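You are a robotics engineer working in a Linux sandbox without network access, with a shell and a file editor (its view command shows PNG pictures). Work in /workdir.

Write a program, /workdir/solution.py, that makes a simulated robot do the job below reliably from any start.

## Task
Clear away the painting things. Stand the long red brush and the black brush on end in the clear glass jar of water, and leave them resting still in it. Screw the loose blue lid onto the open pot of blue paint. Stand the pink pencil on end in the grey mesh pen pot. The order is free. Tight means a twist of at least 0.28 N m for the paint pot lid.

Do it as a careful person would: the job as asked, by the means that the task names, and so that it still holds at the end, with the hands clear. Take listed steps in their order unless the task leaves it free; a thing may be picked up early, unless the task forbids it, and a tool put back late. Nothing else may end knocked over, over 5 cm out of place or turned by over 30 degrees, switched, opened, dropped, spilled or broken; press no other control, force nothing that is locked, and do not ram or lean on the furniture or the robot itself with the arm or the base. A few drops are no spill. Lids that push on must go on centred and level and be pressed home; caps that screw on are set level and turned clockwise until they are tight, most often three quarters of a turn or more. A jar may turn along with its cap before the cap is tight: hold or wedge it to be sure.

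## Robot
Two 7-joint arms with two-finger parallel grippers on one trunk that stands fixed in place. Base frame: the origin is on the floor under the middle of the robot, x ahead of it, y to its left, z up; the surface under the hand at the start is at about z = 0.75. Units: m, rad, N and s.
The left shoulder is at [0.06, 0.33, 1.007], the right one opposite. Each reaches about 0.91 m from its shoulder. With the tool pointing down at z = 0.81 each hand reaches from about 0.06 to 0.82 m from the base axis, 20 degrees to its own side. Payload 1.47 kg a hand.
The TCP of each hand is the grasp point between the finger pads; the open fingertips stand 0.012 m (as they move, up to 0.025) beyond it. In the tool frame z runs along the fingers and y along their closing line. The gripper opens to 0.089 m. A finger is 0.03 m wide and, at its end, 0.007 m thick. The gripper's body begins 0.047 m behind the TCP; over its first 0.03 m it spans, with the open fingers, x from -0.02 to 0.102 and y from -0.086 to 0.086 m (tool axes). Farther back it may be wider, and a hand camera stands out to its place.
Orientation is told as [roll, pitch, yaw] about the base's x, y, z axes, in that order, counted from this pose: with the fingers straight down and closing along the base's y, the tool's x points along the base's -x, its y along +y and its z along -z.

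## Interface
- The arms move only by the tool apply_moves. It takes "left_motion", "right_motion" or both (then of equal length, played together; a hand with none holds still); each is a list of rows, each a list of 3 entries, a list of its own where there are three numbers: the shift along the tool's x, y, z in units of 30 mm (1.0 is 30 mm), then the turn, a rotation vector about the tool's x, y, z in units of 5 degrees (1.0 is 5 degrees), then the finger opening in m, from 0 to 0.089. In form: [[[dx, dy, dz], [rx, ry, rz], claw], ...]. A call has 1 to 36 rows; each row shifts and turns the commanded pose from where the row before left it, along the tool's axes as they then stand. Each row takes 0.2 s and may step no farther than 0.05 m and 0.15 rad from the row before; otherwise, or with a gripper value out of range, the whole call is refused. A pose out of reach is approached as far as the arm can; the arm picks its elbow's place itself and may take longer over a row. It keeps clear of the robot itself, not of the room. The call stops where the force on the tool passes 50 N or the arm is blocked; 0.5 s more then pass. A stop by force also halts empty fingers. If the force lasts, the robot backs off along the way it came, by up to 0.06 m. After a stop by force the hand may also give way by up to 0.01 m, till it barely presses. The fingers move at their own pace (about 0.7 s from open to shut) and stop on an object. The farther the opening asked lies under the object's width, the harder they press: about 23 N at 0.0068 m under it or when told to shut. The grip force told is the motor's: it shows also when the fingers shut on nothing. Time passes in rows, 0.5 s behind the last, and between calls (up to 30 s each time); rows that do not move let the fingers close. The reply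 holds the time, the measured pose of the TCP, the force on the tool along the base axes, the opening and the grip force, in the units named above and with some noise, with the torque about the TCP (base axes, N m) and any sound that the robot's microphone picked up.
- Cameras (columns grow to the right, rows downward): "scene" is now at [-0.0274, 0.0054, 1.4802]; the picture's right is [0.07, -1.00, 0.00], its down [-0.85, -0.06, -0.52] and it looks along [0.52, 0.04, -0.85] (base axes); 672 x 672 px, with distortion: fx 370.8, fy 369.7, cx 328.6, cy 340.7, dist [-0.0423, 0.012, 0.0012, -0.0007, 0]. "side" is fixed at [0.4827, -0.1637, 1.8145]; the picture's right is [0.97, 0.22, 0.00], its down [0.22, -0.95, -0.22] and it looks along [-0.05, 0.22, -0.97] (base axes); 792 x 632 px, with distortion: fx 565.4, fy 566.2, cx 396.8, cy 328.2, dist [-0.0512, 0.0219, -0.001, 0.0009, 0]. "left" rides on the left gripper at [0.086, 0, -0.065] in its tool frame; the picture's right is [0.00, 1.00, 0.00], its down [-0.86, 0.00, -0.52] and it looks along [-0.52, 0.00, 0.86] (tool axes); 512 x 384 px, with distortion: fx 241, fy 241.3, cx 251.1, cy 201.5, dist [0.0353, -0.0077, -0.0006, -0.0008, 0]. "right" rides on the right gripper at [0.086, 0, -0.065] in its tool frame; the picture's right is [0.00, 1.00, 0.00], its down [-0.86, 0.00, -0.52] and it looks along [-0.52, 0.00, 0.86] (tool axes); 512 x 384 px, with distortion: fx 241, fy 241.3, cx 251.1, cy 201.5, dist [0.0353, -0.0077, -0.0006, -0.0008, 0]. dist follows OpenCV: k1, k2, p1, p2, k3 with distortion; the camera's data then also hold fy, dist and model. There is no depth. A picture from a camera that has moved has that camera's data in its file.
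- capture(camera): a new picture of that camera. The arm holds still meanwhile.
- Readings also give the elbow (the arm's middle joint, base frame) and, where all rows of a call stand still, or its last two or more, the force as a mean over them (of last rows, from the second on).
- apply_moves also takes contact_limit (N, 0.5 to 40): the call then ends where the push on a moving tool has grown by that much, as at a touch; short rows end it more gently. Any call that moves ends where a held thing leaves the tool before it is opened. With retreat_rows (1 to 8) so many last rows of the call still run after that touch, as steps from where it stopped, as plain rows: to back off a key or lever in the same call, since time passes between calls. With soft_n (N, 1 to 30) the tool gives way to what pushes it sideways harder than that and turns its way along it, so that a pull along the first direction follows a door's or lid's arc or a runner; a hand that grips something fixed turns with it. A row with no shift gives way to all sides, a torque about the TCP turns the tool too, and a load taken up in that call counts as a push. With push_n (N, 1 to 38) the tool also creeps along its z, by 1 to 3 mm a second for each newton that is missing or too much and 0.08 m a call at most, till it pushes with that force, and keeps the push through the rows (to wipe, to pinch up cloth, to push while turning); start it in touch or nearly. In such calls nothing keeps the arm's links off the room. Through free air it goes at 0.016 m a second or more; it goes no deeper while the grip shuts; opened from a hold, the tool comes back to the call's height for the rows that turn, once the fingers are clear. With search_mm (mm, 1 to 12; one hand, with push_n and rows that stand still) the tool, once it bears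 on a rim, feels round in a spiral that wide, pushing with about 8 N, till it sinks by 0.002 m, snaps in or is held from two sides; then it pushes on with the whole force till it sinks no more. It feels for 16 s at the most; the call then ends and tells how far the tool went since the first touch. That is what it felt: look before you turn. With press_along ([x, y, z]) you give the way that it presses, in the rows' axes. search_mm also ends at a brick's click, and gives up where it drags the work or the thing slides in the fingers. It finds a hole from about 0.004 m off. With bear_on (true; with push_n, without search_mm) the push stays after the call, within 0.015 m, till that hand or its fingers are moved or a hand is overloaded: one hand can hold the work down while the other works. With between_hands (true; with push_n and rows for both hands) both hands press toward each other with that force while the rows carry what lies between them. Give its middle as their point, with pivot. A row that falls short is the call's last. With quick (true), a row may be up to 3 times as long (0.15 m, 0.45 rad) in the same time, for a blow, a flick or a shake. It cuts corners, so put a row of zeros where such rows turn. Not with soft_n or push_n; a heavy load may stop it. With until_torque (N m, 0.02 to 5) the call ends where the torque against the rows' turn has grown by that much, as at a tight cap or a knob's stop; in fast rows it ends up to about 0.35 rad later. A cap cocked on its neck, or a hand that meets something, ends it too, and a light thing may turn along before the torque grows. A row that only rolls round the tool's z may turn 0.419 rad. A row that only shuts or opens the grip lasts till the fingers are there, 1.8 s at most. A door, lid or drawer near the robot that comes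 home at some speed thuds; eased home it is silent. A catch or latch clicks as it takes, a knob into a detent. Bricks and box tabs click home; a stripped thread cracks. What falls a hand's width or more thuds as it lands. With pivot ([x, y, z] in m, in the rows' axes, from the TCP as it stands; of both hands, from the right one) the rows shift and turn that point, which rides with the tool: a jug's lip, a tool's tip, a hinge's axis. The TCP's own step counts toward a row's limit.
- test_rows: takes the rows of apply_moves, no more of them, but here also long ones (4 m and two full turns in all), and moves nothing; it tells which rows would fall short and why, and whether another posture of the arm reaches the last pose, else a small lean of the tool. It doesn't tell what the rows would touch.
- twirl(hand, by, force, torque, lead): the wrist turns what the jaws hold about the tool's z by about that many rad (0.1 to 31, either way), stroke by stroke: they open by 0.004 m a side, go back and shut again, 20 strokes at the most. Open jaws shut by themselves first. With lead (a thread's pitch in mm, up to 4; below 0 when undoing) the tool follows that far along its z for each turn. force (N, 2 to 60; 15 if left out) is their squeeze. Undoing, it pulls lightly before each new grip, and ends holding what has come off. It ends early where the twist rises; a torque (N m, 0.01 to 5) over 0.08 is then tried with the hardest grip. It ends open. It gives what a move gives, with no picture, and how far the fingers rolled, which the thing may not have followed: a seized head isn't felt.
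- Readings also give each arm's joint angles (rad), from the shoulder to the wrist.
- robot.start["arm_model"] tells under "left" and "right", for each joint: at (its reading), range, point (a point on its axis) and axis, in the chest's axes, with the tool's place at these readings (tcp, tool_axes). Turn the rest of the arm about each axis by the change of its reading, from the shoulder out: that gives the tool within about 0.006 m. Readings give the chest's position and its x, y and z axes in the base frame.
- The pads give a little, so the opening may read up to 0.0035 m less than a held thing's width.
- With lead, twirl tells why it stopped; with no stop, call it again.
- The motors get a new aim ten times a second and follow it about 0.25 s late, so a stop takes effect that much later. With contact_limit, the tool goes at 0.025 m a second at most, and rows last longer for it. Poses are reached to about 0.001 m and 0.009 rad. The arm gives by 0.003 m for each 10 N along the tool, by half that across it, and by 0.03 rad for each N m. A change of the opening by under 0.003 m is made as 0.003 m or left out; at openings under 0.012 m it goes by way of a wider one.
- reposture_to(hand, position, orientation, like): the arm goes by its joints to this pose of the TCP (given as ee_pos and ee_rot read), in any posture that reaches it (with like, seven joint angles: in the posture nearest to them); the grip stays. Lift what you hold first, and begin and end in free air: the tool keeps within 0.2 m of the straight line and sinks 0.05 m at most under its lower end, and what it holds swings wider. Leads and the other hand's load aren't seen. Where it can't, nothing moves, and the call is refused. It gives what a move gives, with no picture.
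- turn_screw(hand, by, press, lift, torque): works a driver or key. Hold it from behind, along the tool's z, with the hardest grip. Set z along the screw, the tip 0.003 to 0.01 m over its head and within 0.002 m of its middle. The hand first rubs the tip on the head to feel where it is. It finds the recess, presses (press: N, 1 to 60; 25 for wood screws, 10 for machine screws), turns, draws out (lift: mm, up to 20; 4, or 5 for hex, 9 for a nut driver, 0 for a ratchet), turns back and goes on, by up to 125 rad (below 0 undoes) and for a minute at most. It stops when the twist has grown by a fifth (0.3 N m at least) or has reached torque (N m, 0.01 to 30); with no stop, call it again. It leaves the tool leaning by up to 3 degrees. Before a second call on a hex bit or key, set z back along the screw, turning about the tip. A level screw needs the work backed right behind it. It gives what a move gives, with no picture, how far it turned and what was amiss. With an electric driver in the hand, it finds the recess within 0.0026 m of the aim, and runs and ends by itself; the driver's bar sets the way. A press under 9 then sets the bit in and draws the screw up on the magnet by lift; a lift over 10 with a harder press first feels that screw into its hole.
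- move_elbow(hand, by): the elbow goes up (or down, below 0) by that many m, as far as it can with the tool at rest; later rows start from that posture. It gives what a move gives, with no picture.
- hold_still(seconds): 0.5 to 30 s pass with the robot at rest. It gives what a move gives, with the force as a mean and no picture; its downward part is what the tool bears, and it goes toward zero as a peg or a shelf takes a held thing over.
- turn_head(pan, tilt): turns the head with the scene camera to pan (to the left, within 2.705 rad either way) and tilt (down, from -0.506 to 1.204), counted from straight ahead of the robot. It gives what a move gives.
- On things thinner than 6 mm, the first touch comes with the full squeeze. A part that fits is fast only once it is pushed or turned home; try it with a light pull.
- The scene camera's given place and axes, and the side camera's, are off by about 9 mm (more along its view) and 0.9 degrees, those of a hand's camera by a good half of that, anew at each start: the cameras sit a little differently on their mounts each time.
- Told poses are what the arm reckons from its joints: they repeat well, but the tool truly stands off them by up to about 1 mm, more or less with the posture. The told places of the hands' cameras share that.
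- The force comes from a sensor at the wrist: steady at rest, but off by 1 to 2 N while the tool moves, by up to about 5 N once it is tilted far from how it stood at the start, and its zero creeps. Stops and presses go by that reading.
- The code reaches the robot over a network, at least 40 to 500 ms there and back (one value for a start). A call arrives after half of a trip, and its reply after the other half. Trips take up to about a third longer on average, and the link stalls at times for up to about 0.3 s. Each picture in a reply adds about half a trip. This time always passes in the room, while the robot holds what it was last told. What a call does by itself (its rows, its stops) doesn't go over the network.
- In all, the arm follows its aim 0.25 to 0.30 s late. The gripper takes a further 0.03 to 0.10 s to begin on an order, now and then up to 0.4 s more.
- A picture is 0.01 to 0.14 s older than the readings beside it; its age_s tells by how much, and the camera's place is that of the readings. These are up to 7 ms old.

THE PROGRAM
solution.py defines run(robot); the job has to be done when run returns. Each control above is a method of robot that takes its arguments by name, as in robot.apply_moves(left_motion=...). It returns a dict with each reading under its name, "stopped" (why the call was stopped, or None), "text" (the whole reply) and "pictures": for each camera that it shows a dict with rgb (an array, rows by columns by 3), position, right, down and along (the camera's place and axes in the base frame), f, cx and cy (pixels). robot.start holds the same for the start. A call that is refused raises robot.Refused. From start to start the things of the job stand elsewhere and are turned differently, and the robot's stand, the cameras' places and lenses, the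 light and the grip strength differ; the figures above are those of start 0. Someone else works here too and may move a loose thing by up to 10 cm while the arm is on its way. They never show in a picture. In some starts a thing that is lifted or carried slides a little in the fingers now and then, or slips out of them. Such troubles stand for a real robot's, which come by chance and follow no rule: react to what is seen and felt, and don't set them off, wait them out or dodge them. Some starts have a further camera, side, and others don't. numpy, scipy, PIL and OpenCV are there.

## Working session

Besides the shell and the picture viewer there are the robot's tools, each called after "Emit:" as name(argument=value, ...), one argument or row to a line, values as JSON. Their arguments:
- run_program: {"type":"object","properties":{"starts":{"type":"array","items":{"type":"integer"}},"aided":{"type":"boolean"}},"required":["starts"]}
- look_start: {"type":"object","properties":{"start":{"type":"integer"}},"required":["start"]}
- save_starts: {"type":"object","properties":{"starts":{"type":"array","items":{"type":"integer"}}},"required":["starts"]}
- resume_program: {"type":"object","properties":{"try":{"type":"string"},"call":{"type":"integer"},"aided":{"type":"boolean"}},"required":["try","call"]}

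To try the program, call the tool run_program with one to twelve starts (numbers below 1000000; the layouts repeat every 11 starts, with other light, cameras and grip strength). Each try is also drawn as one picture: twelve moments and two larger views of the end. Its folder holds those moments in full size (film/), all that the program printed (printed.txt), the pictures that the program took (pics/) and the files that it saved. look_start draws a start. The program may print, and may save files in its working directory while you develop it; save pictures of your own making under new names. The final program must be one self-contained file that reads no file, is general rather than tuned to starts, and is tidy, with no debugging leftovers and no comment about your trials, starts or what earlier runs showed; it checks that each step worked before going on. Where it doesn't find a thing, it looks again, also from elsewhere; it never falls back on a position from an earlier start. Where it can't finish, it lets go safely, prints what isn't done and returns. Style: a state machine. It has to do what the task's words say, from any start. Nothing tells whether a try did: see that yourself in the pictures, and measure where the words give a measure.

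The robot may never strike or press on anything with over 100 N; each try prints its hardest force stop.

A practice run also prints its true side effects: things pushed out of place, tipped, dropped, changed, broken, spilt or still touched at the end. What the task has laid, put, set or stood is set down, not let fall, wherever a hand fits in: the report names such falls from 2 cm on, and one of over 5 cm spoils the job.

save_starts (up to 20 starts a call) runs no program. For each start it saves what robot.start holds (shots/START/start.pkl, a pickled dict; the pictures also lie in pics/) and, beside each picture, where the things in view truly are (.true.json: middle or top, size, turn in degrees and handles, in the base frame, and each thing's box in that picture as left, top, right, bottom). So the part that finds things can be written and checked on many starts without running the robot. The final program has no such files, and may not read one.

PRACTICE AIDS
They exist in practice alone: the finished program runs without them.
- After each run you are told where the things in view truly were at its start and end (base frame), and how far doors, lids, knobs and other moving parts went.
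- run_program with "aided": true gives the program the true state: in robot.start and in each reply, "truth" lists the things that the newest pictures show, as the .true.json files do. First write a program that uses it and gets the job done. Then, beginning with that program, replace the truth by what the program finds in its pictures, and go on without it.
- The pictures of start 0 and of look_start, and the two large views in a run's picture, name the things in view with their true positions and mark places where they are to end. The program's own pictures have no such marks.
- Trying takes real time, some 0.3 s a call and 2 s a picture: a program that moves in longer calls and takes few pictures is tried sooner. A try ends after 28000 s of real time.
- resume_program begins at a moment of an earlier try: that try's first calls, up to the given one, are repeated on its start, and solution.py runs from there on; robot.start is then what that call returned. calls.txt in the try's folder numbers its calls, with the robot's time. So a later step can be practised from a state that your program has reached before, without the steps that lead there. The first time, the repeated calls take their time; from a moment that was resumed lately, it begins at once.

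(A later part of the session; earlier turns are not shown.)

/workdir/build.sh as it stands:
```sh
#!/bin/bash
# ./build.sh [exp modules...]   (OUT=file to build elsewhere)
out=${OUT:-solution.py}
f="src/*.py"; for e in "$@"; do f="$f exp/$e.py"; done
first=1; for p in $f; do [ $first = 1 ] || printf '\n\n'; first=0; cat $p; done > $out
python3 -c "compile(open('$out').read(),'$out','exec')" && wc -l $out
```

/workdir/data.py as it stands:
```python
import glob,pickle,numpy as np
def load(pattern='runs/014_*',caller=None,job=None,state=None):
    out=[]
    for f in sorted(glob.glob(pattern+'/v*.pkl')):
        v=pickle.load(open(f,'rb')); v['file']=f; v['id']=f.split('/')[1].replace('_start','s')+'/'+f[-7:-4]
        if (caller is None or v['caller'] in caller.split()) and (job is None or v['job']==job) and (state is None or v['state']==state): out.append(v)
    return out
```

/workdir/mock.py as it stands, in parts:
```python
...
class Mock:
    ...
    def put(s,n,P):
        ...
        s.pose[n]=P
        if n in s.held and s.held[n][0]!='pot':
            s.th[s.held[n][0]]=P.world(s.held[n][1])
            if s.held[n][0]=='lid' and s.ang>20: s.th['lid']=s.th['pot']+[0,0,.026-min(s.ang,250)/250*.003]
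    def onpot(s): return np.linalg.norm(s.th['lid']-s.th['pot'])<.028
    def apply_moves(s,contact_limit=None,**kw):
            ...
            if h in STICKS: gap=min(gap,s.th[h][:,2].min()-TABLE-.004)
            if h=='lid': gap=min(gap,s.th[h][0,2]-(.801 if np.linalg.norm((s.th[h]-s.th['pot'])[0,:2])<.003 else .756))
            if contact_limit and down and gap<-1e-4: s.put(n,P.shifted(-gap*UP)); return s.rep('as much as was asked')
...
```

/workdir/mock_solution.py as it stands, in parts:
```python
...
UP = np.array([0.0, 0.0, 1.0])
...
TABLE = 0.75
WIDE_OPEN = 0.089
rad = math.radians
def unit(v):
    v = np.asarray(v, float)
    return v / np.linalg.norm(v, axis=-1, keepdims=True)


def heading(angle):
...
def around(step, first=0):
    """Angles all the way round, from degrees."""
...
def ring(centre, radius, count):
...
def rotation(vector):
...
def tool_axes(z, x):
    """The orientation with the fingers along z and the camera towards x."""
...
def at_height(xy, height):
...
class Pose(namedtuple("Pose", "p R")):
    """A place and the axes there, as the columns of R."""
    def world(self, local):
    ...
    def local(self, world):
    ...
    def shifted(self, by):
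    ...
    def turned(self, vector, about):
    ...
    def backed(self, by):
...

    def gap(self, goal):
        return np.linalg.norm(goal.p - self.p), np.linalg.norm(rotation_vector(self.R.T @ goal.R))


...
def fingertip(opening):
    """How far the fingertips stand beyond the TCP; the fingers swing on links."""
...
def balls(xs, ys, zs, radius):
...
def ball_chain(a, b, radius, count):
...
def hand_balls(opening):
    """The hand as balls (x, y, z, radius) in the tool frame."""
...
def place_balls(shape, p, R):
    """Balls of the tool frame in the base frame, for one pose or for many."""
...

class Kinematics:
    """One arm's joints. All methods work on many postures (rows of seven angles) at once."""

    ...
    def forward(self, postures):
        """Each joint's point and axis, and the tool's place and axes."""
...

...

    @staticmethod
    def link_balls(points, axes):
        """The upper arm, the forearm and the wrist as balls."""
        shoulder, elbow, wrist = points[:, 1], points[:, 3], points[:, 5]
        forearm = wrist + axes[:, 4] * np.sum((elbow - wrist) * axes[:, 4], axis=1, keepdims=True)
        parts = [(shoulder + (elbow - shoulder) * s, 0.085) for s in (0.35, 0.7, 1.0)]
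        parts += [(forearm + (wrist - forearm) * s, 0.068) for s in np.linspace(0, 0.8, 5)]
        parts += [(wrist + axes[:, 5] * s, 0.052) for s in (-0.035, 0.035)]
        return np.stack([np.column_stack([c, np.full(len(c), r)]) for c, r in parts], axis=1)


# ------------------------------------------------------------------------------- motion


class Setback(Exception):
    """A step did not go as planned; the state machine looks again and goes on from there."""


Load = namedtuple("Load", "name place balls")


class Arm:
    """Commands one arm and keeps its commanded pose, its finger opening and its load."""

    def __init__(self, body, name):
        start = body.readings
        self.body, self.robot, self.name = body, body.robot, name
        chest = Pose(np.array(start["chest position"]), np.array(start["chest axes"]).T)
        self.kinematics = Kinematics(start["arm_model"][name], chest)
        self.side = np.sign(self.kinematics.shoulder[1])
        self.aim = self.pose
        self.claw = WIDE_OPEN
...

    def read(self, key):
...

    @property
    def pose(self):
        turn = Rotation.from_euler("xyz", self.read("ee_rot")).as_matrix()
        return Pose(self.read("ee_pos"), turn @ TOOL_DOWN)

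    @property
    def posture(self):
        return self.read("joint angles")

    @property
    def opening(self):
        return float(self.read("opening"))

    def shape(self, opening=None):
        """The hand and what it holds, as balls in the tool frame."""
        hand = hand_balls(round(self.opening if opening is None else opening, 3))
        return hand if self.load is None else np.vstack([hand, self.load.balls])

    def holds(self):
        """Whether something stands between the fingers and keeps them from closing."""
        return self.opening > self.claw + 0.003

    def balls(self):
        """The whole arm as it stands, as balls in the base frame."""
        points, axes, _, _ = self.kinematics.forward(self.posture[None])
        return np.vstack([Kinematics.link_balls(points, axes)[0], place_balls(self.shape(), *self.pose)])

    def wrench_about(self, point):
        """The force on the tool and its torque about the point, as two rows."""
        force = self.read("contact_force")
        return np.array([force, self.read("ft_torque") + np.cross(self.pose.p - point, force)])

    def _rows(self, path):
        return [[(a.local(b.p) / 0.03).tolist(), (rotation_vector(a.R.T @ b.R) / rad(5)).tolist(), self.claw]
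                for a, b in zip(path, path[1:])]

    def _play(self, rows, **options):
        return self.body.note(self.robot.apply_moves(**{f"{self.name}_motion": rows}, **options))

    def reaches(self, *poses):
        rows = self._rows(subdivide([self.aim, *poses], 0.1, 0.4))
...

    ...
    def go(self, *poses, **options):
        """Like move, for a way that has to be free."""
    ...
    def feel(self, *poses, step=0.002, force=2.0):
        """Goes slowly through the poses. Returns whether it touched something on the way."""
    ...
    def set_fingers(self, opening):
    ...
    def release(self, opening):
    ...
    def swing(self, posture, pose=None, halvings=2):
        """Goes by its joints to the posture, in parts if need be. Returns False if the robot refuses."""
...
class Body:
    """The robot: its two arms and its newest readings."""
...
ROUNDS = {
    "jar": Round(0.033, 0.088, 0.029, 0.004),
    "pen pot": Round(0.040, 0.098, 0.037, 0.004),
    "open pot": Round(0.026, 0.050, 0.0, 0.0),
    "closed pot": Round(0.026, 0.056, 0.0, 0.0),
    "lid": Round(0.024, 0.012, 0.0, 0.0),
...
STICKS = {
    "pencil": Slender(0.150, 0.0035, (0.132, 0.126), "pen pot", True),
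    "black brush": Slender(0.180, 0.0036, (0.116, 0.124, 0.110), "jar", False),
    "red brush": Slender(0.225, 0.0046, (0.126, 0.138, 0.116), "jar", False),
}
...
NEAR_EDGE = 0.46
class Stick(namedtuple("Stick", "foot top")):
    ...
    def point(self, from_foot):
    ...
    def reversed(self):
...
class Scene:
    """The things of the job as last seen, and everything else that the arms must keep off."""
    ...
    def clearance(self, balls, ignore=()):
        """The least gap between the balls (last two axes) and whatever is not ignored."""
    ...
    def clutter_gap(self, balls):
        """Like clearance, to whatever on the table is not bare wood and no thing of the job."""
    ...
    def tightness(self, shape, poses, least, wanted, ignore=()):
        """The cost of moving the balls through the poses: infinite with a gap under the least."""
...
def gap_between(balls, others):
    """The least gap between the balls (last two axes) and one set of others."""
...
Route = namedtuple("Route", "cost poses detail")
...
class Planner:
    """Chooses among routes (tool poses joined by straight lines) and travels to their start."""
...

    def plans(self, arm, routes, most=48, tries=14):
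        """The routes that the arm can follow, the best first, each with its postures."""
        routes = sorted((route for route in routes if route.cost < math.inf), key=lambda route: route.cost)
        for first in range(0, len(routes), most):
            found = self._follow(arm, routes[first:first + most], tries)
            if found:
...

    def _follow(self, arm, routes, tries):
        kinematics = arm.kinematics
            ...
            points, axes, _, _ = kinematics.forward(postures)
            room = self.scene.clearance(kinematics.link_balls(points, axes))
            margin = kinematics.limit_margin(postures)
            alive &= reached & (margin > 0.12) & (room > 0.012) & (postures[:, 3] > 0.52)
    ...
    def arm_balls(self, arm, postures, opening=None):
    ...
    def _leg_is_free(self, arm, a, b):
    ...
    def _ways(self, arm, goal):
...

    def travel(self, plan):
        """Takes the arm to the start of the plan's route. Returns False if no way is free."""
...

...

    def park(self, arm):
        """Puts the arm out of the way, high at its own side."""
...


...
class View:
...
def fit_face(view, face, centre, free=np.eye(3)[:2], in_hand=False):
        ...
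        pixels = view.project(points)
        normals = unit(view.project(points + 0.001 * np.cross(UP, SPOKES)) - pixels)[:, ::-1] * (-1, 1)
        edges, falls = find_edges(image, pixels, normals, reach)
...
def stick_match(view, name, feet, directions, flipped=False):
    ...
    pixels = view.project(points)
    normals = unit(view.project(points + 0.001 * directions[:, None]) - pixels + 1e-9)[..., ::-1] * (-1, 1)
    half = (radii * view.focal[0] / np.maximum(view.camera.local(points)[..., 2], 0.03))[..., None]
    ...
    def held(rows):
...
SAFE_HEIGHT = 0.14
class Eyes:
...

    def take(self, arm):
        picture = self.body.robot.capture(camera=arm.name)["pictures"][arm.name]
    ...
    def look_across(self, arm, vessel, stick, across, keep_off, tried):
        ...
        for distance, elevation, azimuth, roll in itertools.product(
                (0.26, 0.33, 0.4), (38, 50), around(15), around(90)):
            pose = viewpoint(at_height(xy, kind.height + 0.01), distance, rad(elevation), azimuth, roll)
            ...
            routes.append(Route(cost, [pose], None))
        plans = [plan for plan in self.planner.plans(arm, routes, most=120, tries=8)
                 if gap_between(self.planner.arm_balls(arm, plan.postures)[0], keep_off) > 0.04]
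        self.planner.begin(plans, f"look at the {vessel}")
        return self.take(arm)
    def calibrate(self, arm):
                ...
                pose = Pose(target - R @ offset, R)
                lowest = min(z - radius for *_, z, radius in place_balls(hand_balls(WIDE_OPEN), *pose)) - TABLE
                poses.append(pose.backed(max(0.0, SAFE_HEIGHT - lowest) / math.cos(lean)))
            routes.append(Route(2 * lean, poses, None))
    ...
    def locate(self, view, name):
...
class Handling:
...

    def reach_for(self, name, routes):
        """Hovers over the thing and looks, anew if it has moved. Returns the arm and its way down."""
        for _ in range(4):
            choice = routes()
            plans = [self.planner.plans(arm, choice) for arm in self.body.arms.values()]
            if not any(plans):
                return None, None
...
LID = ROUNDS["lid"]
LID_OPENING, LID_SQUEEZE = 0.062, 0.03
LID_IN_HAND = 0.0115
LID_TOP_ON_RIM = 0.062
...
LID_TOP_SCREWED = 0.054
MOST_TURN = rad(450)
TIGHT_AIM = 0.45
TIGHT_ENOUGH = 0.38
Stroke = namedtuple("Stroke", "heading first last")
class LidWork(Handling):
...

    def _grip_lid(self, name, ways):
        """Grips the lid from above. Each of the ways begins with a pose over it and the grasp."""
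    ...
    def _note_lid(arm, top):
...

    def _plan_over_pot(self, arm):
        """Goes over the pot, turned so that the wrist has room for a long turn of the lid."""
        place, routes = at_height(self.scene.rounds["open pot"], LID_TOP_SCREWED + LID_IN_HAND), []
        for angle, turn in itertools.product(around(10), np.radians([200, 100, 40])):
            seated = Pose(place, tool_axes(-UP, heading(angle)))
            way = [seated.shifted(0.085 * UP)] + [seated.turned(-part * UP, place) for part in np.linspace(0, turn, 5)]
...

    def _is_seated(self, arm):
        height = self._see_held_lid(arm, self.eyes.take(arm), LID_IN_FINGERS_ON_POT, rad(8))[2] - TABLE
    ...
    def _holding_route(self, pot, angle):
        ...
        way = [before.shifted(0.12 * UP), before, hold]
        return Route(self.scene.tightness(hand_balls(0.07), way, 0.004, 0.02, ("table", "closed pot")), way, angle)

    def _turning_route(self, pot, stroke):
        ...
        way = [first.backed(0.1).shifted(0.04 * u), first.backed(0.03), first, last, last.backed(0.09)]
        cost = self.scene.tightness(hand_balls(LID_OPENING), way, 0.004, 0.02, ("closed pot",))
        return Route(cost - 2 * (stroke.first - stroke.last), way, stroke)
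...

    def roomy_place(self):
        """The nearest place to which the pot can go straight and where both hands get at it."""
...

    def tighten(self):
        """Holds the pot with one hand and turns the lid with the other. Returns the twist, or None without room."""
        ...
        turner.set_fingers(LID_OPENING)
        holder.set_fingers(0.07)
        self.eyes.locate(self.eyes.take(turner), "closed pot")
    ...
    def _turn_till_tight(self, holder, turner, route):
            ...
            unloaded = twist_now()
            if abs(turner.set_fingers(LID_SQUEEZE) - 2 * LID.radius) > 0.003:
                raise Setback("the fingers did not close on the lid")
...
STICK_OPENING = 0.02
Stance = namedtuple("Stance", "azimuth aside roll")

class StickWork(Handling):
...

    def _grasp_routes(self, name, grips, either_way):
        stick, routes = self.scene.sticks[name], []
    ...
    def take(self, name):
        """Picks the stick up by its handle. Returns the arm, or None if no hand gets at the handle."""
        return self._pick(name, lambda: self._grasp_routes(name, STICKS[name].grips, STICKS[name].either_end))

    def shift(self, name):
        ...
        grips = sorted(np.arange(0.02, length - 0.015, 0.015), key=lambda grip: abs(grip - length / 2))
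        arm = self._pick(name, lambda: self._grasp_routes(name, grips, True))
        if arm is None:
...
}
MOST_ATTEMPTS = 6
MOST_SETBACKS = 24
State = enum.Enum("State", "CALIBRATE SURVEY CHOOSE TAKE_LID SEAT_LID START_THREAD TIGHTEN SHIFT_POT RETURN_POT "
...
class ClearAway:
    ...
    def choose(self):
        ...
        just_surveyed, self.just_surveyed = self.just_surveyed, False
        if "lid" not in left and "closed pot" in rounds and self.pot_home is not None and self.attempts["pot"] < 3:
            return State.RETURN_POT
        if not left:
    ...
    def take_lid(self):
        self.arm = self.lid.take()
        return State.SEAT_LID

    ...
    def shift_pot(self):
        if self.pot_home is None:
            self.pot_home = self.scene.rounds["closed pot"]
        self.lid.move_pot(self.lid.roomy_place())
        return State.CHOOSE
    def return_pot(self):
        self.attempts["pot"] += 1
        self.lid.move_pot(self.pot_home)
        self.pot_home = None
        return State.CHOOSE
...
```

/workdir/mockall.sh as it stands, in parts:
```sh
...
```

```bash
cd /workdir && (./mockall.sh 4 49 > v/o1.txt 2>&1 &) ; sleep 1; for s in 0 2; do grep -v ' view ' mock/$s/log.txt | cut -c1-260 | head -32; tail -1 mock/$s/log.txt; done
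```

```text
   0.0 CALIBRATE None call 0 cpu 0
   7.5    plan look at the lid left n 35 rank 0 cost 0.20 route 0.00 
  22.7    plan look at the lid right n 26 rank 0 cost 0.89 route 0.63 
  32.0 SURVEY None call 30 cpu 2
  43.0    scene jar [0.745 0.046] pen pot [ 0.471 -0.181] open pot [0.698 0.156] lid [0.55 0.15] | pencil [ 0.73  -0.147] black brush [ 0.586 -0.125] red brush [0.624 0.362]
  43.0 CHOOSE None call 40 cpu 2
  43.0 TAKE_LID lid call 40 cpu 2
  46.6    plan reach the lid left n 24 rank 0 cost 0.30 route 0.00 20
  46.6        refresh lid True lid [0. 0.]
  53.3 SEAT_LID lid call 49 cpu 2
  55.7    plan get the lid over the pot left n 30 rank 0 cost -2.86 route -3.49 3.490658503988659
  55.7        refresh open pot True open pot [0. 0.]
  58.2 START_THREAD lid call 55 cpu 3
  68.2 TIGHTEN lid call 60 cpu 3
  68.2 SHIFT_POT lid call 60 cpu 3
  69.6    plan reach the closed pot left n 24 rank 0 cost 0.49 route 0.00 14
  69.6        refresh closed pot True closed pot [0. 0.]
  80.4 CHOOSE lid call 73 cpu 12
  80.4 TIGHTEN lid call 73 cpu 12
  80.4 SHIFT_POT lid call 73 cpu 13
  81.5    plan reach the closed pot left n 24 rank 0 cost 0.47 route 0.00 14
  81.5        refresh closed pot True closed pot [0. 0.]
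  92.3 CHOOSE lid call 86 cpu 21
  92.3 TIGHTEN lid call 86 cpu 21
  92.3 SHIFT_POT lid call 86 cpu 22
  93.5    plan reach the closed pot left n 24 rank 0 cost 0.47 route 0.00 14
  93.5        refresh closed pot True closed pot [0. 0.]
 104.3 CHOOSE lid call 99 cpu 30
 104.3 TAKE_STICK pencil call 99 cpu 30
 108.8    plan reach the pencil right n 2 rank 0 cost 0.60 route 0.00 [0.132 0.   ]
 108.8        refresh pencil True pencil [0. 0. 0.]
 115.8 STAND_STICK pencil call 108 cpu 30
 282.8 {'lid': [[0.55, 0.15]], 'pot': [[0.7, 0.16]], 'black brush': [[0.67, -0.15], [0.5, -0.1]], 'pen pot': [[0.47, -0.18]], 'pencil': [[0.78, -0.09], [0.68, -0.2]], 'red brush': [[0.71, 0.43], [0.54, 0.29]], 'jar': [[0.74, 0.05]]}
   0.0 CALIBRATE None call 0 cpu 0
   7.8    plan look at the lid left n 35 rank 0 cost 0.23 route 0.00 
  22.9    plan look at the lid right n 38 rank 0 cost 0.74 route 0.00 
  32.2 SURVEY None call 30 cpu 2
  43.2    scene jar [ 0.661 -0.09 ] pen pot [ 0.587 -0.281] open pot [0.72  0.067] lid [0.55 0.1 ] | pencil [ 0.728 -0.215] black brush [ 0.621 -0.381] red brush [0.608 0.332]
  43.2 CHOOSE None call 40 cpu 2
  43.2 TAKE_LID lid call 40 cpu 2
  46.9    plan reach the lid left n 24 rank 0 cost 0.34 route 0.00 21
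  46.9        refresh lid True lid [0. 0.]
  53.6 SEAT_LID lid call 49 cpu 2
  53.6    noplan get the lid over the pot 0 [] []
  53.6 !! Setback('found no way to get the lid over the pot')
  53.6 RECOVER lid call 49 cpu 3
  59.9    plan lay the lid down left n 48 rank 0 cost 1.10 route 0.89 
  59.9        refresh None False
  68.8 CALIBRATE lid call 59 cpu 3
  68.8 SURVEY lid call 59 cpu 3
  77.3    scene jar [ 0.661 -0.09 ] pen pot [ 0.587 -0.281] open pot [0.72  0.067] lid [0.5  0.12] | pencil [ 0.728 -0.215] black brush [ 0.621 -0.381] red brush [0.608 0.332]
  77.3 CHOOSE lid call 68 cpu 4
  77.3 TAKE_LID lid call 68 cpu 4
  81.2    plan reach the lid left n 24 rank 0 cost 0.26 route 0.00 19
  81.2        refresh lid True lid [0. 0.]
  87.9 SEAT_LID lid call 77 cpu 4
  87.9    noplan get the lid over the pot 0 [] []
  87.9 !! Setback('found no way to get the lid over the pot')
  87.9 RECOVER lid call 77 cpu 5
  94.0    plan lay the lid down left n 48 rank 0 cost 1.06 route 0.87 
  94.0        refresh None False
 102.9 CALIBRATE lid call 87 cpu 5
 102.9 SURVEY lid call 87 cpu 5
 111.4    scene jar [ 0.661 -0.09 ] pen pot [ 0.587 -0.281] open pot [0.72  0.067] lid [0.5  0.15] | pencil [ 0.728 -0.215] black brush [ 0.621 -0.381] red brush [0.608 0.332]
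 111.4 CHOOSE lid call 96 cpu 6
 394.9 {'lid': [[0.55, 0.1]], 'red brush': [[0.57, 0.44], [0.65, 0.23]], 'pen pot': [[0.59, -0.28]], 'jar': [[0.66, -0.09]], 'black brush': [[0.54, -0.42], [0.7, -0.34]], 'pot': [[0.72, 0.07]], 'pencil': [[0.74, -0.29], [0.71, -0.14]]}
```

```bash
cd /workdir && sleep 420; cut -c1-330 v/o1.txt
```

```text
4:  1 seed 4 cpu 10 over edge 0/189 min 0.09 y 0.50 z 0.35; shifts 0/0 
5:  1 seed 5 cpu 11 over edge 0/176 min 0.02 y 0.27 z 0.29; shifts 1/0 
6:  1 seed 6 cpu 10 over edge 0/179 min 0.04 y 0.42 z 0.37; shifts 0/0 
7:  1 NOT DONE: stand the pencil in the pen pot; 6 SHIFT_STICK: no hand gets at the pencil; 1 seed 7 cpu 10 over edge 0/132 min 0.11 y 0.42 z 0.29; shifts 6/0 
9:  1 seed 9 cpu 10 over edge 0/179 min 0.04 y 0.45 z 0.37; shifts 0/0 
8:  1 NOT DONE: screw the lid tight onto the paint pot; 6 SEAT_LID: found no way to get the lid over the pot; 1 seed 8 cpu 20 over edge 0/168 min 0.07 y 0.48 z 0.37; shifts 0/0   70.5    noplan get the lid over the pot 0 [] []
10:  1 seed 10 cpu 9 over edge 0/187 min 0.07 y 0.33 z 0.37; shifts 0/0 
12:  1 seed 12 cpu 9 over edge 0/186 min 0.12 y 0.28 z 0.35; shifts 0/0 
11:  1 NOT DONE: screw the lid tight onto the paint pot; 6 SEAT_LID: found no way to get the lid over the pot; 1 seed 11 cpu 17 over edge 0/166 min 0.06 y 0.40 z 0.29; shifts 0/0   53.3    noplan get the lid over the pot 0 [] []
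13:  1 NOT DONE: stand the pencil in the pen pot; 6 SHIFT_STICK: no hand gets at the pencil; 1 seed 13 cpu 10 over edge 0/121 min 0.07 y 0.32 z 0.37; shifts 6/0 
14:  1 seed 14 cpu 10 over edge 0/217 min 0.13 y 0.74 z 0.87; shifts 0/0 
15:  1 seed 15 cpu 10 over edge 0/203 min 0.10 y 0.45 z 0.35; shifts 1/0 
16:  1 STAND_STICK: found no way to look at the pen pot; 1 seed 16 cpu 12 over edge 0/288 min 0.11 y 0.43 z 0.39; shifts 0/0  127.0    noplan look at the pen pot 0 [] []
17:  1 seed 17 cpu 10 over edge 0/184 min 0.05 y 0.46 z 0.35; shifts 0/0 
18:  1 NOT DONE: stand the pencil in the pen pot; 6 SHIFT_STICK: no hand gets at the pencil; 1 seed 18 cpu 10 over edge 0/121 min 0.08 y 0.44 z 0.37; shifts 6/0 
19:  1 seed 19 cpu 10 over edge 0/181 min 0.06 y 0.38 z 0.37; shifts 0/0 
20:  1 seed 20 cpu 11 over edge 0/232 min 0.07 y 0.35 z 0.37; shifts 1/0 
21:  1 seed 21 cpu 9 over edge 0/172 min 0.07 y 0.42 z 0.43; shifts 0/0 
22:  1 seed 22 cpu 9 over edge 0/177 min 0.05 y 0.44 z 0.37; shifts 0/0 
23:  1 seed 23 cpu 9 over edge 0/185 min 0.08 y 0.31 z 0.37; shifts 0/0 
25:  1 seed 25 cpu 9 over edge 0/172 min 0.06 y 0.34 z 0.29; shifts 0/0 
24:  1 STAND_STICK: found no way to look at the pen pot; 1 seed 24 cpu 12 over edge 0/231 min 0.04 y 0.38 z 0.37; shifts 0/0  146.3    noplan look at the pen pot 0 [] []
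26:  1 seed 26 cpu 9 over edge 0/176 min 0.08 y 0.39 z 0.29; shifts 0/0 
27:  1 STAND_STICK: found no way to look at the jar; 1 seed 27 cpu 13 over edge 4/290 min 0.00 y 0.44 z 0.50; shifts 0/0  196.2    noplan look at the jar 0 [] []
28:  1 seed 28 cpu 11 over edge 0/195 min 0.09 y 0.40 z 0.37; shifts 1/0 
29:  2 STAND_STICK: found no way to look at the pen pot; 1 seed 29 cpu 15 over edge 0/357 min 0.05 y 0.48 z 0.29; shifts 0/0  126.4    noplan look at the pen pot 0 [] []
31:  1 seed 31 cpu 10 over edge 0/190 min 0.10 y 0.45 z 0.29; shifts 1/0 
30:  1 NOT DONE: screw the lid tight onto the paint pot; 1 seed 30 cpu 28 over edge 0/193 min 0.12 y 0.32 z 0.37; shifts 0/6 
33:  1 seed 33 cpu 10 over edge 0/181 min 0.06 y 0.41 z 0.27; shifts 0/0 
34:  1 seed 34 cpu 9 over edge 0/160 min 0.04 y 0.50 z 0.37; shifts 0/0 
32:  1 NOT DONE: screw the lid tight onto the paint pot; 1 seed 32 cpu 27 over edge 0/236 min 0.09 y 0.53 z 0.37; shifts 0/6 
35:  1 seed 35 cpu 9 over edge 0/160 min 0.06 y 0.41 z 0.27; shifts 0/0 
36:  1 seed 36 cpu 9 over edge 0/190 min 0.06 y 0.48 z 0.35; shifts 0/0 
37:  1 seed 37 cpu 10 over edge 0/153 min 0.03 y 0.36 z 0.29; shifts 0/0 
38:  1 seed 38 cpu 9 over edge 0/179 min 0.10 y 0.33 z 0.37; shifts 0/0 
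39:  1 seed 39 cpu 9 over edge 0/172 min 0.11 y 0.26 z 0.29; shifts 0/0 
40:  1 NOT DONE: screw the lid tight onto the paint pot; 1 seed 40 cpu 38 over edge 0/177 min 0.12 y 0.36 z 0.29; shifts 0/6 
41:  1 NOT DONE: screw the lid tight onto the paint pot; 1 seed 41 cpu 29 over edge 0/183 min 0.11 y 0.47 z 0.29; shifts 1/6 
43:  1 seed 43 cpu 9 over edge 0/193 min 0.07 y 0.46 z 0.34; shifts 0/0 
42:  1 STAND_STICK: found no way to look at the jar; 1 seed 42 cpu 12 over edge 0/266 min 0.08 y 0.34 z 0.29; shifts 0/0  204.5    noplan look at the jar 0 [] []
45:  1 seed 45 cpu 10 over edge 0/189 min 0.09 y 0.29 z 0.35; shifts 1/0 
44:  1 NOT DONE: screw the lid tight onto the paint pot; 6 SEAT_LID: found no way to get the lid over the pot; 1 seed 44 cpu 17 over edge 0/161 min 0.07 y 0.52 z 0.49; shifts 0/0   53.6    noplan get the lid over the pot 0 [] []
46:  1 seed 46 cpu 9 over edge 0/192 min 0.05 y 0.44 z 0.37; shifts 0/0 
48:  1 seed 48 cpu 9 over edge 0/177 min 0.05 y 0.45 z 0.29; shifts 0/0 
49:  1 seed 49 cpu 9 over edge 0/176 min 0.13 y 0.45 z 0.29; shifts 0/0 
47:  2 STAND_STICK: found no way to look at the jar; 3 STAND_STICK: found no way to look at the pen pot; 2 STAND_STICK: the red brush does not go into the jar; 1 seed 47 cpu 36 over edge 0/790 min 0.08 y 0.40 z 0.29; shifts 0/0  143.1    noplan look at the pen pot 0 [] []
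```

```bash
cd /workdir && cat > v/t_reach.py <<'EOF'
import sys; sys.path.insert(0,'/workdir')
from dev import *
class R: start=pickle.load(open('shots/0/start.pkl','rb'))
b=Body(R); P=Planner(b,Scene()); arm=b.arms['left']; print(arm.kinematics.low,arm.kinematics.high)
pts=arm.kinematics.forward(arm.posture[None]); print(np.linalg.norm(pts[0][0,3]-pts[0][0,1]),np.linalg.norm(pts[0][0,5]-pts[0][0,3]),np.linalg.norm(pts[2][0]-pts[0][0,5]),pts[0][0,:2])
for h in (.025,.066,.10,.15,.175):
  o=[]
  for lean in (0,7,14,21):
    ok=[]
    for d in np.arange(.64,.86,.005):
        p=at_height(arm.kinematics.shoulder+d*heading(-.35),h)
        routes=[Route(0,[Pose(p,tool_axes(-UP,heading(a))).turned((0,-rad(lean),0),p)],None) for a in around(90)]
        if P.plans(arm,routes): ok.append(d)
    o.append('%d: %.3f'%(lean,max(ok)))
  print(h,o)
EOF
python3 v/t_reach.py; for s in 7 13 18 8 11 44 30 32 40 41 16 24 27 29 42 47; do echo $s $(grep -m1 scene mock/$s/log.txt | cut -c18-); done
```

```text
[-3.0543 -2.0246 -3.0543 -0.0524 -3.0543 -1.6581 -3.0543] [3.0543 2.0595 3.0543 3.1591 3.0543 3.1067 3.0543]
0.29764005233324065 0.3510880442455112 0.258153379589112 [[0.0602 0.3301 1.007 ]
 [0.0602 0.3301 1.007 ]]
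0.025 ['0: 0.720', '7: 0.750', '14: 0.775', '21: 0.800']
0.066 ['0: 0.720', '7: 0.745', '14: 0.775', '21: 0.800']
0.1 ['0: 0.715', '7: 0.745', '14: 0.770', '21: 0.795']
0.15 ['0: 0.705', '7: 0.735', '14: 0.765', '21: 0.790']
0.175 ['0: 0.700', '7: 0.730', '14: 0.760', '21: 0.785']
7 ar [ 0.606 -0.08 ] pen pot [ 0.467 -0.342] open pot [0.595 0.041] lid [0.55 0.15] | pencil [ 0.771 -0.078] black brush [ 0.648 -0.244] red brush [0.539 0.418]
13 ar [0.514 0.07 ] pen pot [ 0.644 -0.315] open pot [0.609 0.02 ] lid [0.55 0.2 ] | pencil [ 0.76 -0.074] black brush [ 0.585 -0.15 ] red brush [0.697 0.322]
18 ar [0.629 0.021] pen pot [ 0.466 -0.124] open pot [ 0.504 -0.012] lid [0.55 0.15] | pencil [ 0.739 -0.076] black brush [ 0.692 -0.266] red brush [0.674 0.437]
8 ar [ 0.564 -0.082] pen pot [ 0.526 -0.421] open pot [ 0.714 -0.04 ] lid [0.55 0.1 ] | pencil [ 0.701 -0.256] black brush [ 0.697 -0.485] red brush [0.612 0.263]
11 ar [ 0.454 -0.184] pen pot [ 0.467 -0.305] open pot [ 0.63 -0.13] lid [0.45 0.1 ] | pencil [ 0.644 -0.218] black brush [ 0.4 -0.399] red brush [0.488 0.354]
44 ar [0.633 0.009] pen pot [ 0.501 -0.396] open pot [ 0.71 -0.104] lid [0.55 0.1 ] | pencil [ 0.728 -0.236] black brush [ 0.629 -0.523] red brush [0.612 0.389]
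30 ar [ 0.614 -0.122] pen pot [ 0.459 -0.185] open pot [ 0.536 -0.08 ] lid [0.45 0.1 ] | pencil [ 0.674 -0.174] black brush [ 0.559 -0.319] red brush [0.46 0.27]
32 ar [ 0.604 -0.125] pen pot [ 0.515 -0.264] open pot [ 0.513 -0.139] lid [0.55 0.1 ] | pencil [ 0.746 -0.056] black brush [ 0.676 -0.527] red brush [0.697 0.258]
40 ar [0.592 0.111] pen pot [ 0.533 -0.337] open pot [0.613 0.208] lid [0.5 0.2] | pencil [0.643 0.003] black brush [ 0.493 -0.229] red brush [0.503 0.319]
41 ar [0.568 0.069] pen pot [ 0.546 -0.086] open pot [ 0.484 -0.004] lid [0.5 0.2] | pencil [0.707 0.049] black brush [ 0.644 -0.077] red brush [0.588 0.465]
16 ar [0.636 0.085] pen pot [ 0.535 -0.398] open pot [ 0.524 -0.084] lid [0.5 0.15] | pencil [ 0.727 -0.028] black brush [ 0.646 -0.228] red brush [0.64 0.275]
24 ar [0.517 0.01 ] pen pot [ 0.423 -0.35 ] open pot [ 0.6 -0.027] lid [0.5 0.1] | pencil [ 0.665 -0.062] black brush [ 0.514 -0.182] red brush [0.621 0.172]
27 ar [0.631 0.131] pen pot [ 0.429 -0.119] open pot [ 0.527 -0.048] lid [0.45 0.2 ] | pencil [ 0.641 -0.095] black brush [ 0.547 -0.259] red brush [0.579 0.325]
29 ar [ 0.613 -0.14 ] pen pot [ 0.489 -0.444] open pot [ 0.477 -0.083] lid [0.55 0.1 ] | pencil [ 0.716 -0.254] black brush [ 0.602 -0.297] red brush [0.696 0.365]
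42 ar [0.605 0.101] pen pot [ 0.453 -0.282] open pot [0.406 0.076] lid [0.45 0.2 ] | pencil [0.641 0.013] black brush [ 0.593 -0.091] red brush [0.445 0.343]
47 ar [0.634 0.189] pen pot [ 0.409 -0.342] open pot [0.641 0.04 ] lid [0.45 0.2 ] | pencil [ 0.582 -0.001] black brush [ 0.576 -0.356] red brush [0.559 0.403]
```

```bash
cd /workdir && cat > sub.py <<'EOF'
def sub(p,a,b):
    p='/workdir/src/'+p; s=open(p).read(); assert s.count(a)==1,(p,s.count(a),a); open(p,'w').write(s.replace(a,b))
def between(p,a,b,new):
    p='/workdir/src/'+p; s=open(p).read(); i=s.index(a); j=s.index(b,i) if b else len(s); open(p,'w').write(s[:i]+new+s[j:])
EOF
cp -r src src_017 && python3 - <<'EOF'
from sub import *
# geometry
sub('10_geometry.py','''    return v / np.linalg.norm(v, axis=-1, keepdims=True)''','''    return v / np.maximum(np.linalg.norm(v, axis=-1, keepdims=True), 1e-12)''')
sub('10_geometry.py','''    def gap(self, goal):''','''    def leaned(self, angle):
        """With the wrist leaned towards the robot, for a longer reach."""
        return self.turned((0.0, -angle, 0.0), self.p)

    def gap(self, goal):''')
sub('55_stickfinding.py',"- pixels + 1e-9)","- pixels)")
# planner
sub('30_scene.py','''    def plans(self, arm, routes, most=48, tries=14):
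        """The routes that the arm can follow, the best first, each with its postures."""''','''    def plans(self, arm, routes, most=48, tries=14, keep_off=None):
        """The routes that the arm can follow, its links clear of the balls to keep off, the best first."""''')
sub('30_scene.py',"routes[first:first + most], tries)","routes[first:first + most], tries, keep_off)")
sub('30_scene.py',"def _follow(self, arm, routes, tries):","def _follow(self, arm, routes, tries, keep_off):")
sub('30_scene.py','''            room = self.scene.clearance(kinematics.link_balls(points, axes))
''','''            links = kinematics.link_balls(points, axes)
            room = self.scene.clearance(links)
            if keep_off is not None:
                room = np.minimum(room, gap_between(links, keep_off) - 0.03)
''')
between('30_scene.py','    def travel(self, plan):','    def park(','''    @staticmethod
    def _strays(arm, postures):
        """Whether the hand swings high, or out past the table's edge, on its way through the postures."""
        path = np.vstack([np.linspace(a, b, 15) for a, b in zip(postures, postures[1:])])
        x, y, z = arm.kinematics.forward(path)[2].T
        return (x.min() < min(x[0], x[-1], NEAR_EDGE) - 0.02 or z.max() > max(z[0], z[-1]) + 0.16
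                or np.abs(y).max() > max(abs(y[0]), abs(y[-1]), 0.5) + 0.03)

    def travel(self, plan, over_table=False):
        """Takes the arm to the start of the plan's route. Returns False if no way is free."""
        arm, goal = plan.arm, plan.postures[0]
        if self.room(arm, goal[None])[0] < 0.008:
            return False
        for way in self._ways(arm, goal):
            if over_table and self._strays(arm, [arm.posture] + way):
                continue
            if all(self._leg_is_free(arm, a, b) for a, b in zip([arm.posture] + way, way)):
                return all(arm.swing(via) for via in way[:-1]) and arm.swing(goal, plan.route.poses[0])
        return False

    def begin(self, plans, what):
        """Travels to the start of the best plan that the robot agrees to, and returns that plan.

        What the hand holds is carried over the table and no higher than need be, if there is such a way."""
        for choosy, plan in itertools.product((True, False), plans[:8]):
            arm, poses = plan.arm, plan.route.poses
            if self.travel(plan, choosy and arm.load is not None) and (len(poses) < 2 or arm.reaches(*poses[1:])):
                return plan
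        raise Setback(f"found no way to {what}")

''')
sub('60_eyes.py','''        plans = [plan for plan in self.planner.plans(arm, routes, most=120, tries=8)
                 if gap_between(self.planner.arm_balls(arm, plan.postures)[0], keep_off) > 0.04]
''','''        plans = self.planner.plans(arm, routes, most=120, tries=8, keep_off=keep_off)
''')
sub('60_eyes.py',"(0.26, 0.33, 0.4)","(0.26, 0.33, 0.4, 0.48)")
# handling
sub('70_handling.py','''    def reach_for(self, name, routes):
        """Hovers over the thing and looks, anew if it has moved. Returns the arm and its way down."""''','''    def reach_for(self, name, routes, arms=None):
        """Hovers over the thing with one of the arms and looks, anew if it has moved. Returns the arm and its way."""''')
sub('70_handling.py',"for arm in self.body.arms.values()]\n            if not any","for arm in arms or self.body.arms.values()]\n            if not any")
# sticks
between('80_sticks.py','    def _grasp_routes','    def take(','''    def _grasp_routes(self, name, grips, either_way, leans):
        """Down onto the stick with the fingertips on the table, the camera towards the stick's top."""
        stick, hand, routes = self.scene.sticks[name], hand_balls(STICK_OPENING), []
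        for (rank, grip), flipped, lean in itertools.product(enumerate(grips), (False, True)[:1 + either_way], leans):
            way = stick.reversed() if flipped else stick
            grasp = Pose(way.point(grip), tool_axes(-UP, way.direction)).leaned(lean.down)
            grasp = grasp.backed(fingertip(STICK_OPENING))
            grasp = grasp.shifted((TABLE - lowest(place_balls(hand, *grasp))) * UP)
            raised = grasp.leaned(lean.up)
            poses = [raised.shifted(0.15 * UP + 0.02 * way.direction), raised.shifted(0.11 * UP), grasp]
            cost = self.scene.tightness(hand, poses, 0.003, 0.015, ("table", name))
            routes.append(Route(cost + 0.2 * rank + 2 * lean.up + 20 * lean.down, poses, (grip, flipped, *lean)))
        return routes

''')
sub('80_sticks.py','''        return self._pick(name, lambda: self._grasp_routes(name, STICKS[name].grips, STICKS[name].either_end))''','''        kind = STICKS[name]
        return self._pick(name, lambda: self._grasp_routes(name, kind.grips, kind.either_end, LEANS[:2]))''')
sub('80_sticks.py',"self._grasp_routes(name, grips, True))","self._grasp_routes(name, grips, True, LEANS))")
sub('80_sticks.py','''Stance = namedtuple''','''Lean = namedtuple("Lean", "up down")
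LEANS = (Lean(0.0, 0.0), Lean(rad(12), 0.0), Lean(rad(12), rad(6)))
Stance = namedtuple''')
sub('10_geometry.py','''class Kinematics:''','''def lowest(balls):
    return (balls[..., 2] - balls[..., 3]).min()


class Kinematics:''')
sub('60_eyes.py','''                lowest = min(z - radius for *_, z, radius in place_balls(hand_balls(WIDE_OPEN), *pose)) - TABLE
                poses.append(pose.backed(max(0.0, SAFE_HEIGHT - lowest) / math.cos(lean)))''','''                height = lowest(place_balls(hand_balls(WIDE_OPEN), *pose)) - TABLE
                poses.append(pose.backed(max(0.0, SAFE_HEIGHT - height) / math.cos(lean)))''')
# lid
between('75_lid.py','    def _grip_lid','    @staticmethod\n    def _note_lid','''    def _grip_round(self, name, routes, arms=None):
        """Grips the round thing from above. Each of the routes begins with a pose over it and the grasp."""
        arm, route = self.reach_for(name, routes, arms)
        if arm is None:
            raise Setback(f"no hand gets at the {name}")
        (hover, grasp), kind = route.poses[:2], ROUNDS[name]
        arm.set_fingers(2 * kind.radius + ROOM_TO_CLOSE)
        arm.go(hover, grasp.shifted((kind.height + 0.01) * UP))
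        arm.go(grasp, step=0.005, contact_limit=4)
        if abs(arm.set_fingers(2 * kind.radius - SQUEEZE) - 2 * kind.radius + 0.0005) > 0.0035:
            raise Setback(f"the fingers did not close on the {name}")
        return arm, route.poses

    def _taking_routes(self):
        place, routes = at_height(self.scene.rounds["lid"], LID.height + LID_IN_HAND), []
        for angle in around(15):
            grasp = Pose(place, tool_axes(-UP, heading(angle)))
            way = [grasp.shifted(0.1 * UP), grasp]
            cost = self.scene.tightness(hand_balls(LID_OPENING), way, 0.003, 0.02, ("table", "lid"))
            routes.append(Route(cost, way, angle))
        return routes

    def _seating_routes(self, pot):
        """Down onto the pot, turned so that the wrist has room for a long turn of the lid."""
        place, routes = at_height(pot, LID_TOP_SCREWED + LID_IN_HAND), []
        for angle, turn in itertools.product(around(10), np.radians([200, 100, 40])):
            seated = Pose(place, tool_axes(-UP, heading(angle)))
            way = [seated.shifted(0.085 * UP)] + [seated.turned(-part * UP, place) for part in np.linspace(0, turn, 5)]
            cost = self.scene.tightness(hand_balls(LID_OPENING), way, 0.003, 0.015, POTS)
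            routes.append(Route(cost - turn, way, turn))
        return routes

    def _carriers(self, pot):
        """The arms that get both at the lid and over the pot, if it stands there."""
        legs = self._taking_routes(), self._seating_routes(pot)
        return [arm for arm in self.body.arms.values() if all(self.planner.plans(arm, leg) for leg in legs)]

    def take(self):
        """Picks the lid up. Returns the arm, or None if no arm could bring the lid onto the pot."""
        arms = self._carriers(self.scene.rounds["open pot"])
        if not arms:
            return None
        arm, (hover, _) = self._grip_round("lid", self._taking_routes, arms)
        self._note_lid(arm, arm.pose.local(at_height(self.scene.rounds.pop("lid"), LID.height)))
        arm.go(hover)
        return arm

''')
between('75_lid.py','    def _plan_over_pot','    def _is_seated','''    def _plan_over_pot(self, arm):
        plans = self.planner.plans(arm, self._seating_routes(self.scene.rounds["open pot"]))
        return self.planner.begin(plans, "get the lid over the pot").route

''')
sub('75_lid.py','''LID_OPENING, LID_SQUEEZE = 0.062, 0.03
''','''POTS = ("open pot", "closed pot")
ROOM_TO_CLOSE, SQUEEZE = 0.014, 0.018
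LID_OPENING, POT_OPENING = 2 * LID.radius + ROOM_TO_CLOSE, 0.07
''')
sub('75_lid.py',"0.004, 0.02, (\"table\", \"closed pot\")), way, angle)","0.004, 0.02, (\"table\", *POTS)), way, angle)")
sub('75_lid.py',"hand_balls(0.07), way","hand_balls(POT_OPENING), way")
sub('75_lid.py',"0.004, 0.02, (\"closed pot\",))","0.004, 0.02, POTS)")
between('75_lid.py','    def roomy_place','    def tighten(','''    @property
    def pot_name(self):
        return "closed pot" if "closed pot" in self.scene.rounds else "open pot"

    def _pot_passes(self, place):
        """Whether the pot can go straight to the place and stand there."""
        start, radius = self.scene.rounds[self.pot_name], ROUNDS[self.pot_name].radius
        path = np.array(ball_chain(at_height(start, 0.01), at_height(place, 0.01), radius, 10))
        return self.scene.clearance(path[1:], ("table", *POTS)) > 0.005

    def roomy_place(self):
        """The nearest place to which the pot can go straight and where the hands get at it."""
        pot, radius = self.scene.rounds[self.pot_name], ROUNDS[self.pot_name].radius
        for distance in (0.03, 0.06, 0.09, 0.12, 0.16):
            found = []
            for place in ring(at_height(pot, 0.0), distance, 12):
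                if (self._pot_passes(place) and self.scene.clutter_gap(np.append(place, radius)[None]) > 0
                        and (self.pot_name == "closed pot" or self._carriers(place))):
                    found += [(hold.cost + turn.cost, *place[:2]) for hold, turn in self._tightening_plans(place)[:1]]
            if found:
                return np.array(min(found)[1:])
        raise Setback("there is no room for the hands at the paint pot")

    def move_pot(self, place):
        """Takes the pot by its body and moves it, level and barely off the table, to the place."""
        name = self.pot_name

        def routes():
            found = []
            for angle, lean in itertools.product(around(15), np.radians([0, -20, 20])):
                R = tool_axes(-UP, heading(angle)) @ rotation([0, lean, 0])
                start, end = (Pose(at_height(xy, 0.021), R).backed(fingertip(0.052))
                              for xy in (self.scene.rounds[name], place))
                way = [start.shifted(0.12 * UP), start, end, end.shifted(0.1 * UP)]
                cost = self.scene.tightness(hand_balls(0.066), way, 0.003, 0.02, ("table", name))
                found.append(Route(cost + abs(lean) if self._pot_passes(place) else math.inf, way, (angle, lean)))
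            return found

        arm, (_, _, end, away) = self._grip_round(name, routes)
        arm.go(arm.aim.shifted(0.004 * UP), end.shifted(0.004 * UP), step=0.006)
        arm.feel(end.shifted(-0.01 * UP))
        self.scene.rounds[name] = place
        arm.release(0.066)
        arm.go(away)
        arm.set_fingers(WIDE_OPEN)
        self.eyes.locate(self.eyes.take(arm), name)

''')
s=open('src/75_lid.py').read()
s=s.replace("holder.set_fingers(0.07)","holder.set_fingers(POT_OPENING)").replace("turner.set_fingers(LID_SQUEEZE)","turner.set_fingers(2 * LID.radius - SQUEEZE)")
s=s.replace("TIGHT_AIM = 0.45\nTIGHT_ENOUGH = 0.38","TIGHT_AIM = 0.45\nTIGHT_ENOUGH = 0.39")
open('src/75_lid.py','w').write(s)
sub('90_machine.py','''        self.arm = self.lid.take()
        return State.SEAT_LID''','''        self.arm = self.lid.take()
        return State.SEAT_LID if self.arm else State.SHIFT_POT''')
sub('90_machine.py','''            self.pot_home = self.scene.rounds["closed pot"]
''','''            self.pot_home = self.scene.rounds[self.lid.pot_name]
''')
sub('90_machine.py','''        self.lid.move_pot(self.pot_home)
''','''        if np.linalg.norm(self.scene.rounds[self.lid.pot_name] - self.pot_home) > 0.035:
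            self.lid.move_pot(self.pot_home)
''')
sub('90_machine.py','''        if "lid" not in left and "closed pot" in rounds and self.pot_home is not None and self.attempts["pot"] < 3:
''','''        pot_away = self.pot_home is not None and self.lid.pot_name in rounds
        if pot_away and "lid" not in left and self.attempts["pot"] < 3:
''')
sub('90_machine.py',"MOST_ATTEMPTS = 6\nMOST_SETBACKS = 24","MOST_ATTEMPTS = 9\nMOST_SETBACKS = 36")
s=open('mock.py').read()
s=s.replace("        if n in s.held and s.held[n][0]!='pot':\n","""        if n in s.held and s.held[n][0]=='pot' and len(s.held)==1:
            new=P.world(s.held[n][1])
            if s.onpot(): s.th['lid']=s.th['lid']+new-s.th['pot']
            s.th['pot']=new
        if n in s.held and s.held[n][0]!='pot':
""")
s=s.replace("            if h=='lid': gap=","            if h=='pot': gap=min(gap,s.th[h][0,2]-.775)\n            if h=='lid': gap=")
open('mock.py','w').write(s)
EOF
cat > mockall.sh <<'EOF'
#!/bin/bash
# mockall.sh seeds... : random layouts
export OMP_NUM_THREADS=1
OUT=mock_solution.py ./build.sh trace stub >/dev/null
echo "$@" | tr ' ' '\n' | xargs -P2 -I{} sh -c 'o=$(timeout 500 python3 mock.py {} 2>&1 | grep -v "^done\|is tight" | sort | uniq -c | tail -6); n=$(grep -c SHIFT_S mock/{}/log.txt); m=$(grep -c SHIFT_P mock/{}/log.txt); p=$(grep "noplan\|MOCK" mock/{}/log.txt | head -1| cut -c1-110); echo "{}: $(echo "$o" | tr -s " " | tr "\n" ";") shifts $n/$m $p"'
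EOF
time ./mockall.sh 0 2 7 13 18 8 11 44 30 32 40 41 16 24 27 29 42 47 14 | cut -c1-300
```

```text
0:  1 seed 0 cpu 18 over edge 0/171 min 0.07 y 0.36 z 0.29; shifts 0/1 
7:  1 seed 7 cpu 10 over edge 20/220 min -0.00 y 0.42 z 0.29; shifts 1/0 
2:  1 seed 2 cpu 31 over edge 0/170 min 0.12 y 0.41 z 0.37; shifts 1/1 
13:  1 seed 13 cpu 9 over edge 0/189 min 0.07 y 0.32 z 0.37; shifts 0/0 
18:  1 seed 18 cpu 11 over edge 0/192 min 0.04 y 0.44 z 0.37; shifts 1/0 
11:  1 seed 11 cpu 10 over edge 0/176 min 0.05 y 0.40 z 0.29; shifts 0/0 
8:  1 seed 8 cpu 29 over edge 0/188 min 0.12 y 0.48 z 0.37; shifts 0/1 
44:  1 seed 44 cpu 22 over edge 0/179 min 0.09 y 0.52 z 0.37; shifts 0/1 
30:  1 seed 30 cpu 12 over edge 0/192 min 0.12 y 0.32 z 0.37; shifts 0/1 
32:  1 seed 32 cpu 13 over edge 0/172 min 0.09 y 0.53 z 0.27; shifts 0/1 
40:  1 seed 40 cpu 15 over edge 0/152 min 0.12 y 0.36 z 0.29; shifts 0/1 
41:  1 seed 41 cpu 13 over edge 0/188 min 0.11 y 0.47 z 0.29; shifts 1/1 
16:  1 seed 16 cpu 10 over edge 0/172 min 0.13 y 0.43 z 0.29; shifts 0/0 
24:  1 seed 24 cpu 9 over edge 0/140 min 0.05 y 0.38 z 0.29; shifts 0/0 
27:  1 seed 27 cpu 9 over edge 0/178 min 0.10 y 0.34 z 0.33; shifts 0/0 
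29:  1 seed 29 cpu 10 over edge 0/152 min 0.05 y 0.48 z 0.27; shifts 0/0 
42:  1 seed 42 cpu 10 over edge 0/172 min 0.08 y 0.34 z 0.29; shifts 0/0 
47:  1 NOT DONE: stand the red brush in the jar; 9 STAND_STICK: the red brush does not go into the jar; 1 seed 47 cpu 85 over edge 0/987 min 0.08 y 0.40 z 0.29; shifts 0/0 
14:  1 NOT DONE: stand the red brush in the jar; 9 STAND_STICK: the red brush does not go into the jar; 1 seed 14 cpu 84 over edge 0/1008 min 0.13 y 0.33 z 0.29; shifts 0/0 
real	3m30.053s
user	6m52.651s
sys	0m1.549s
```

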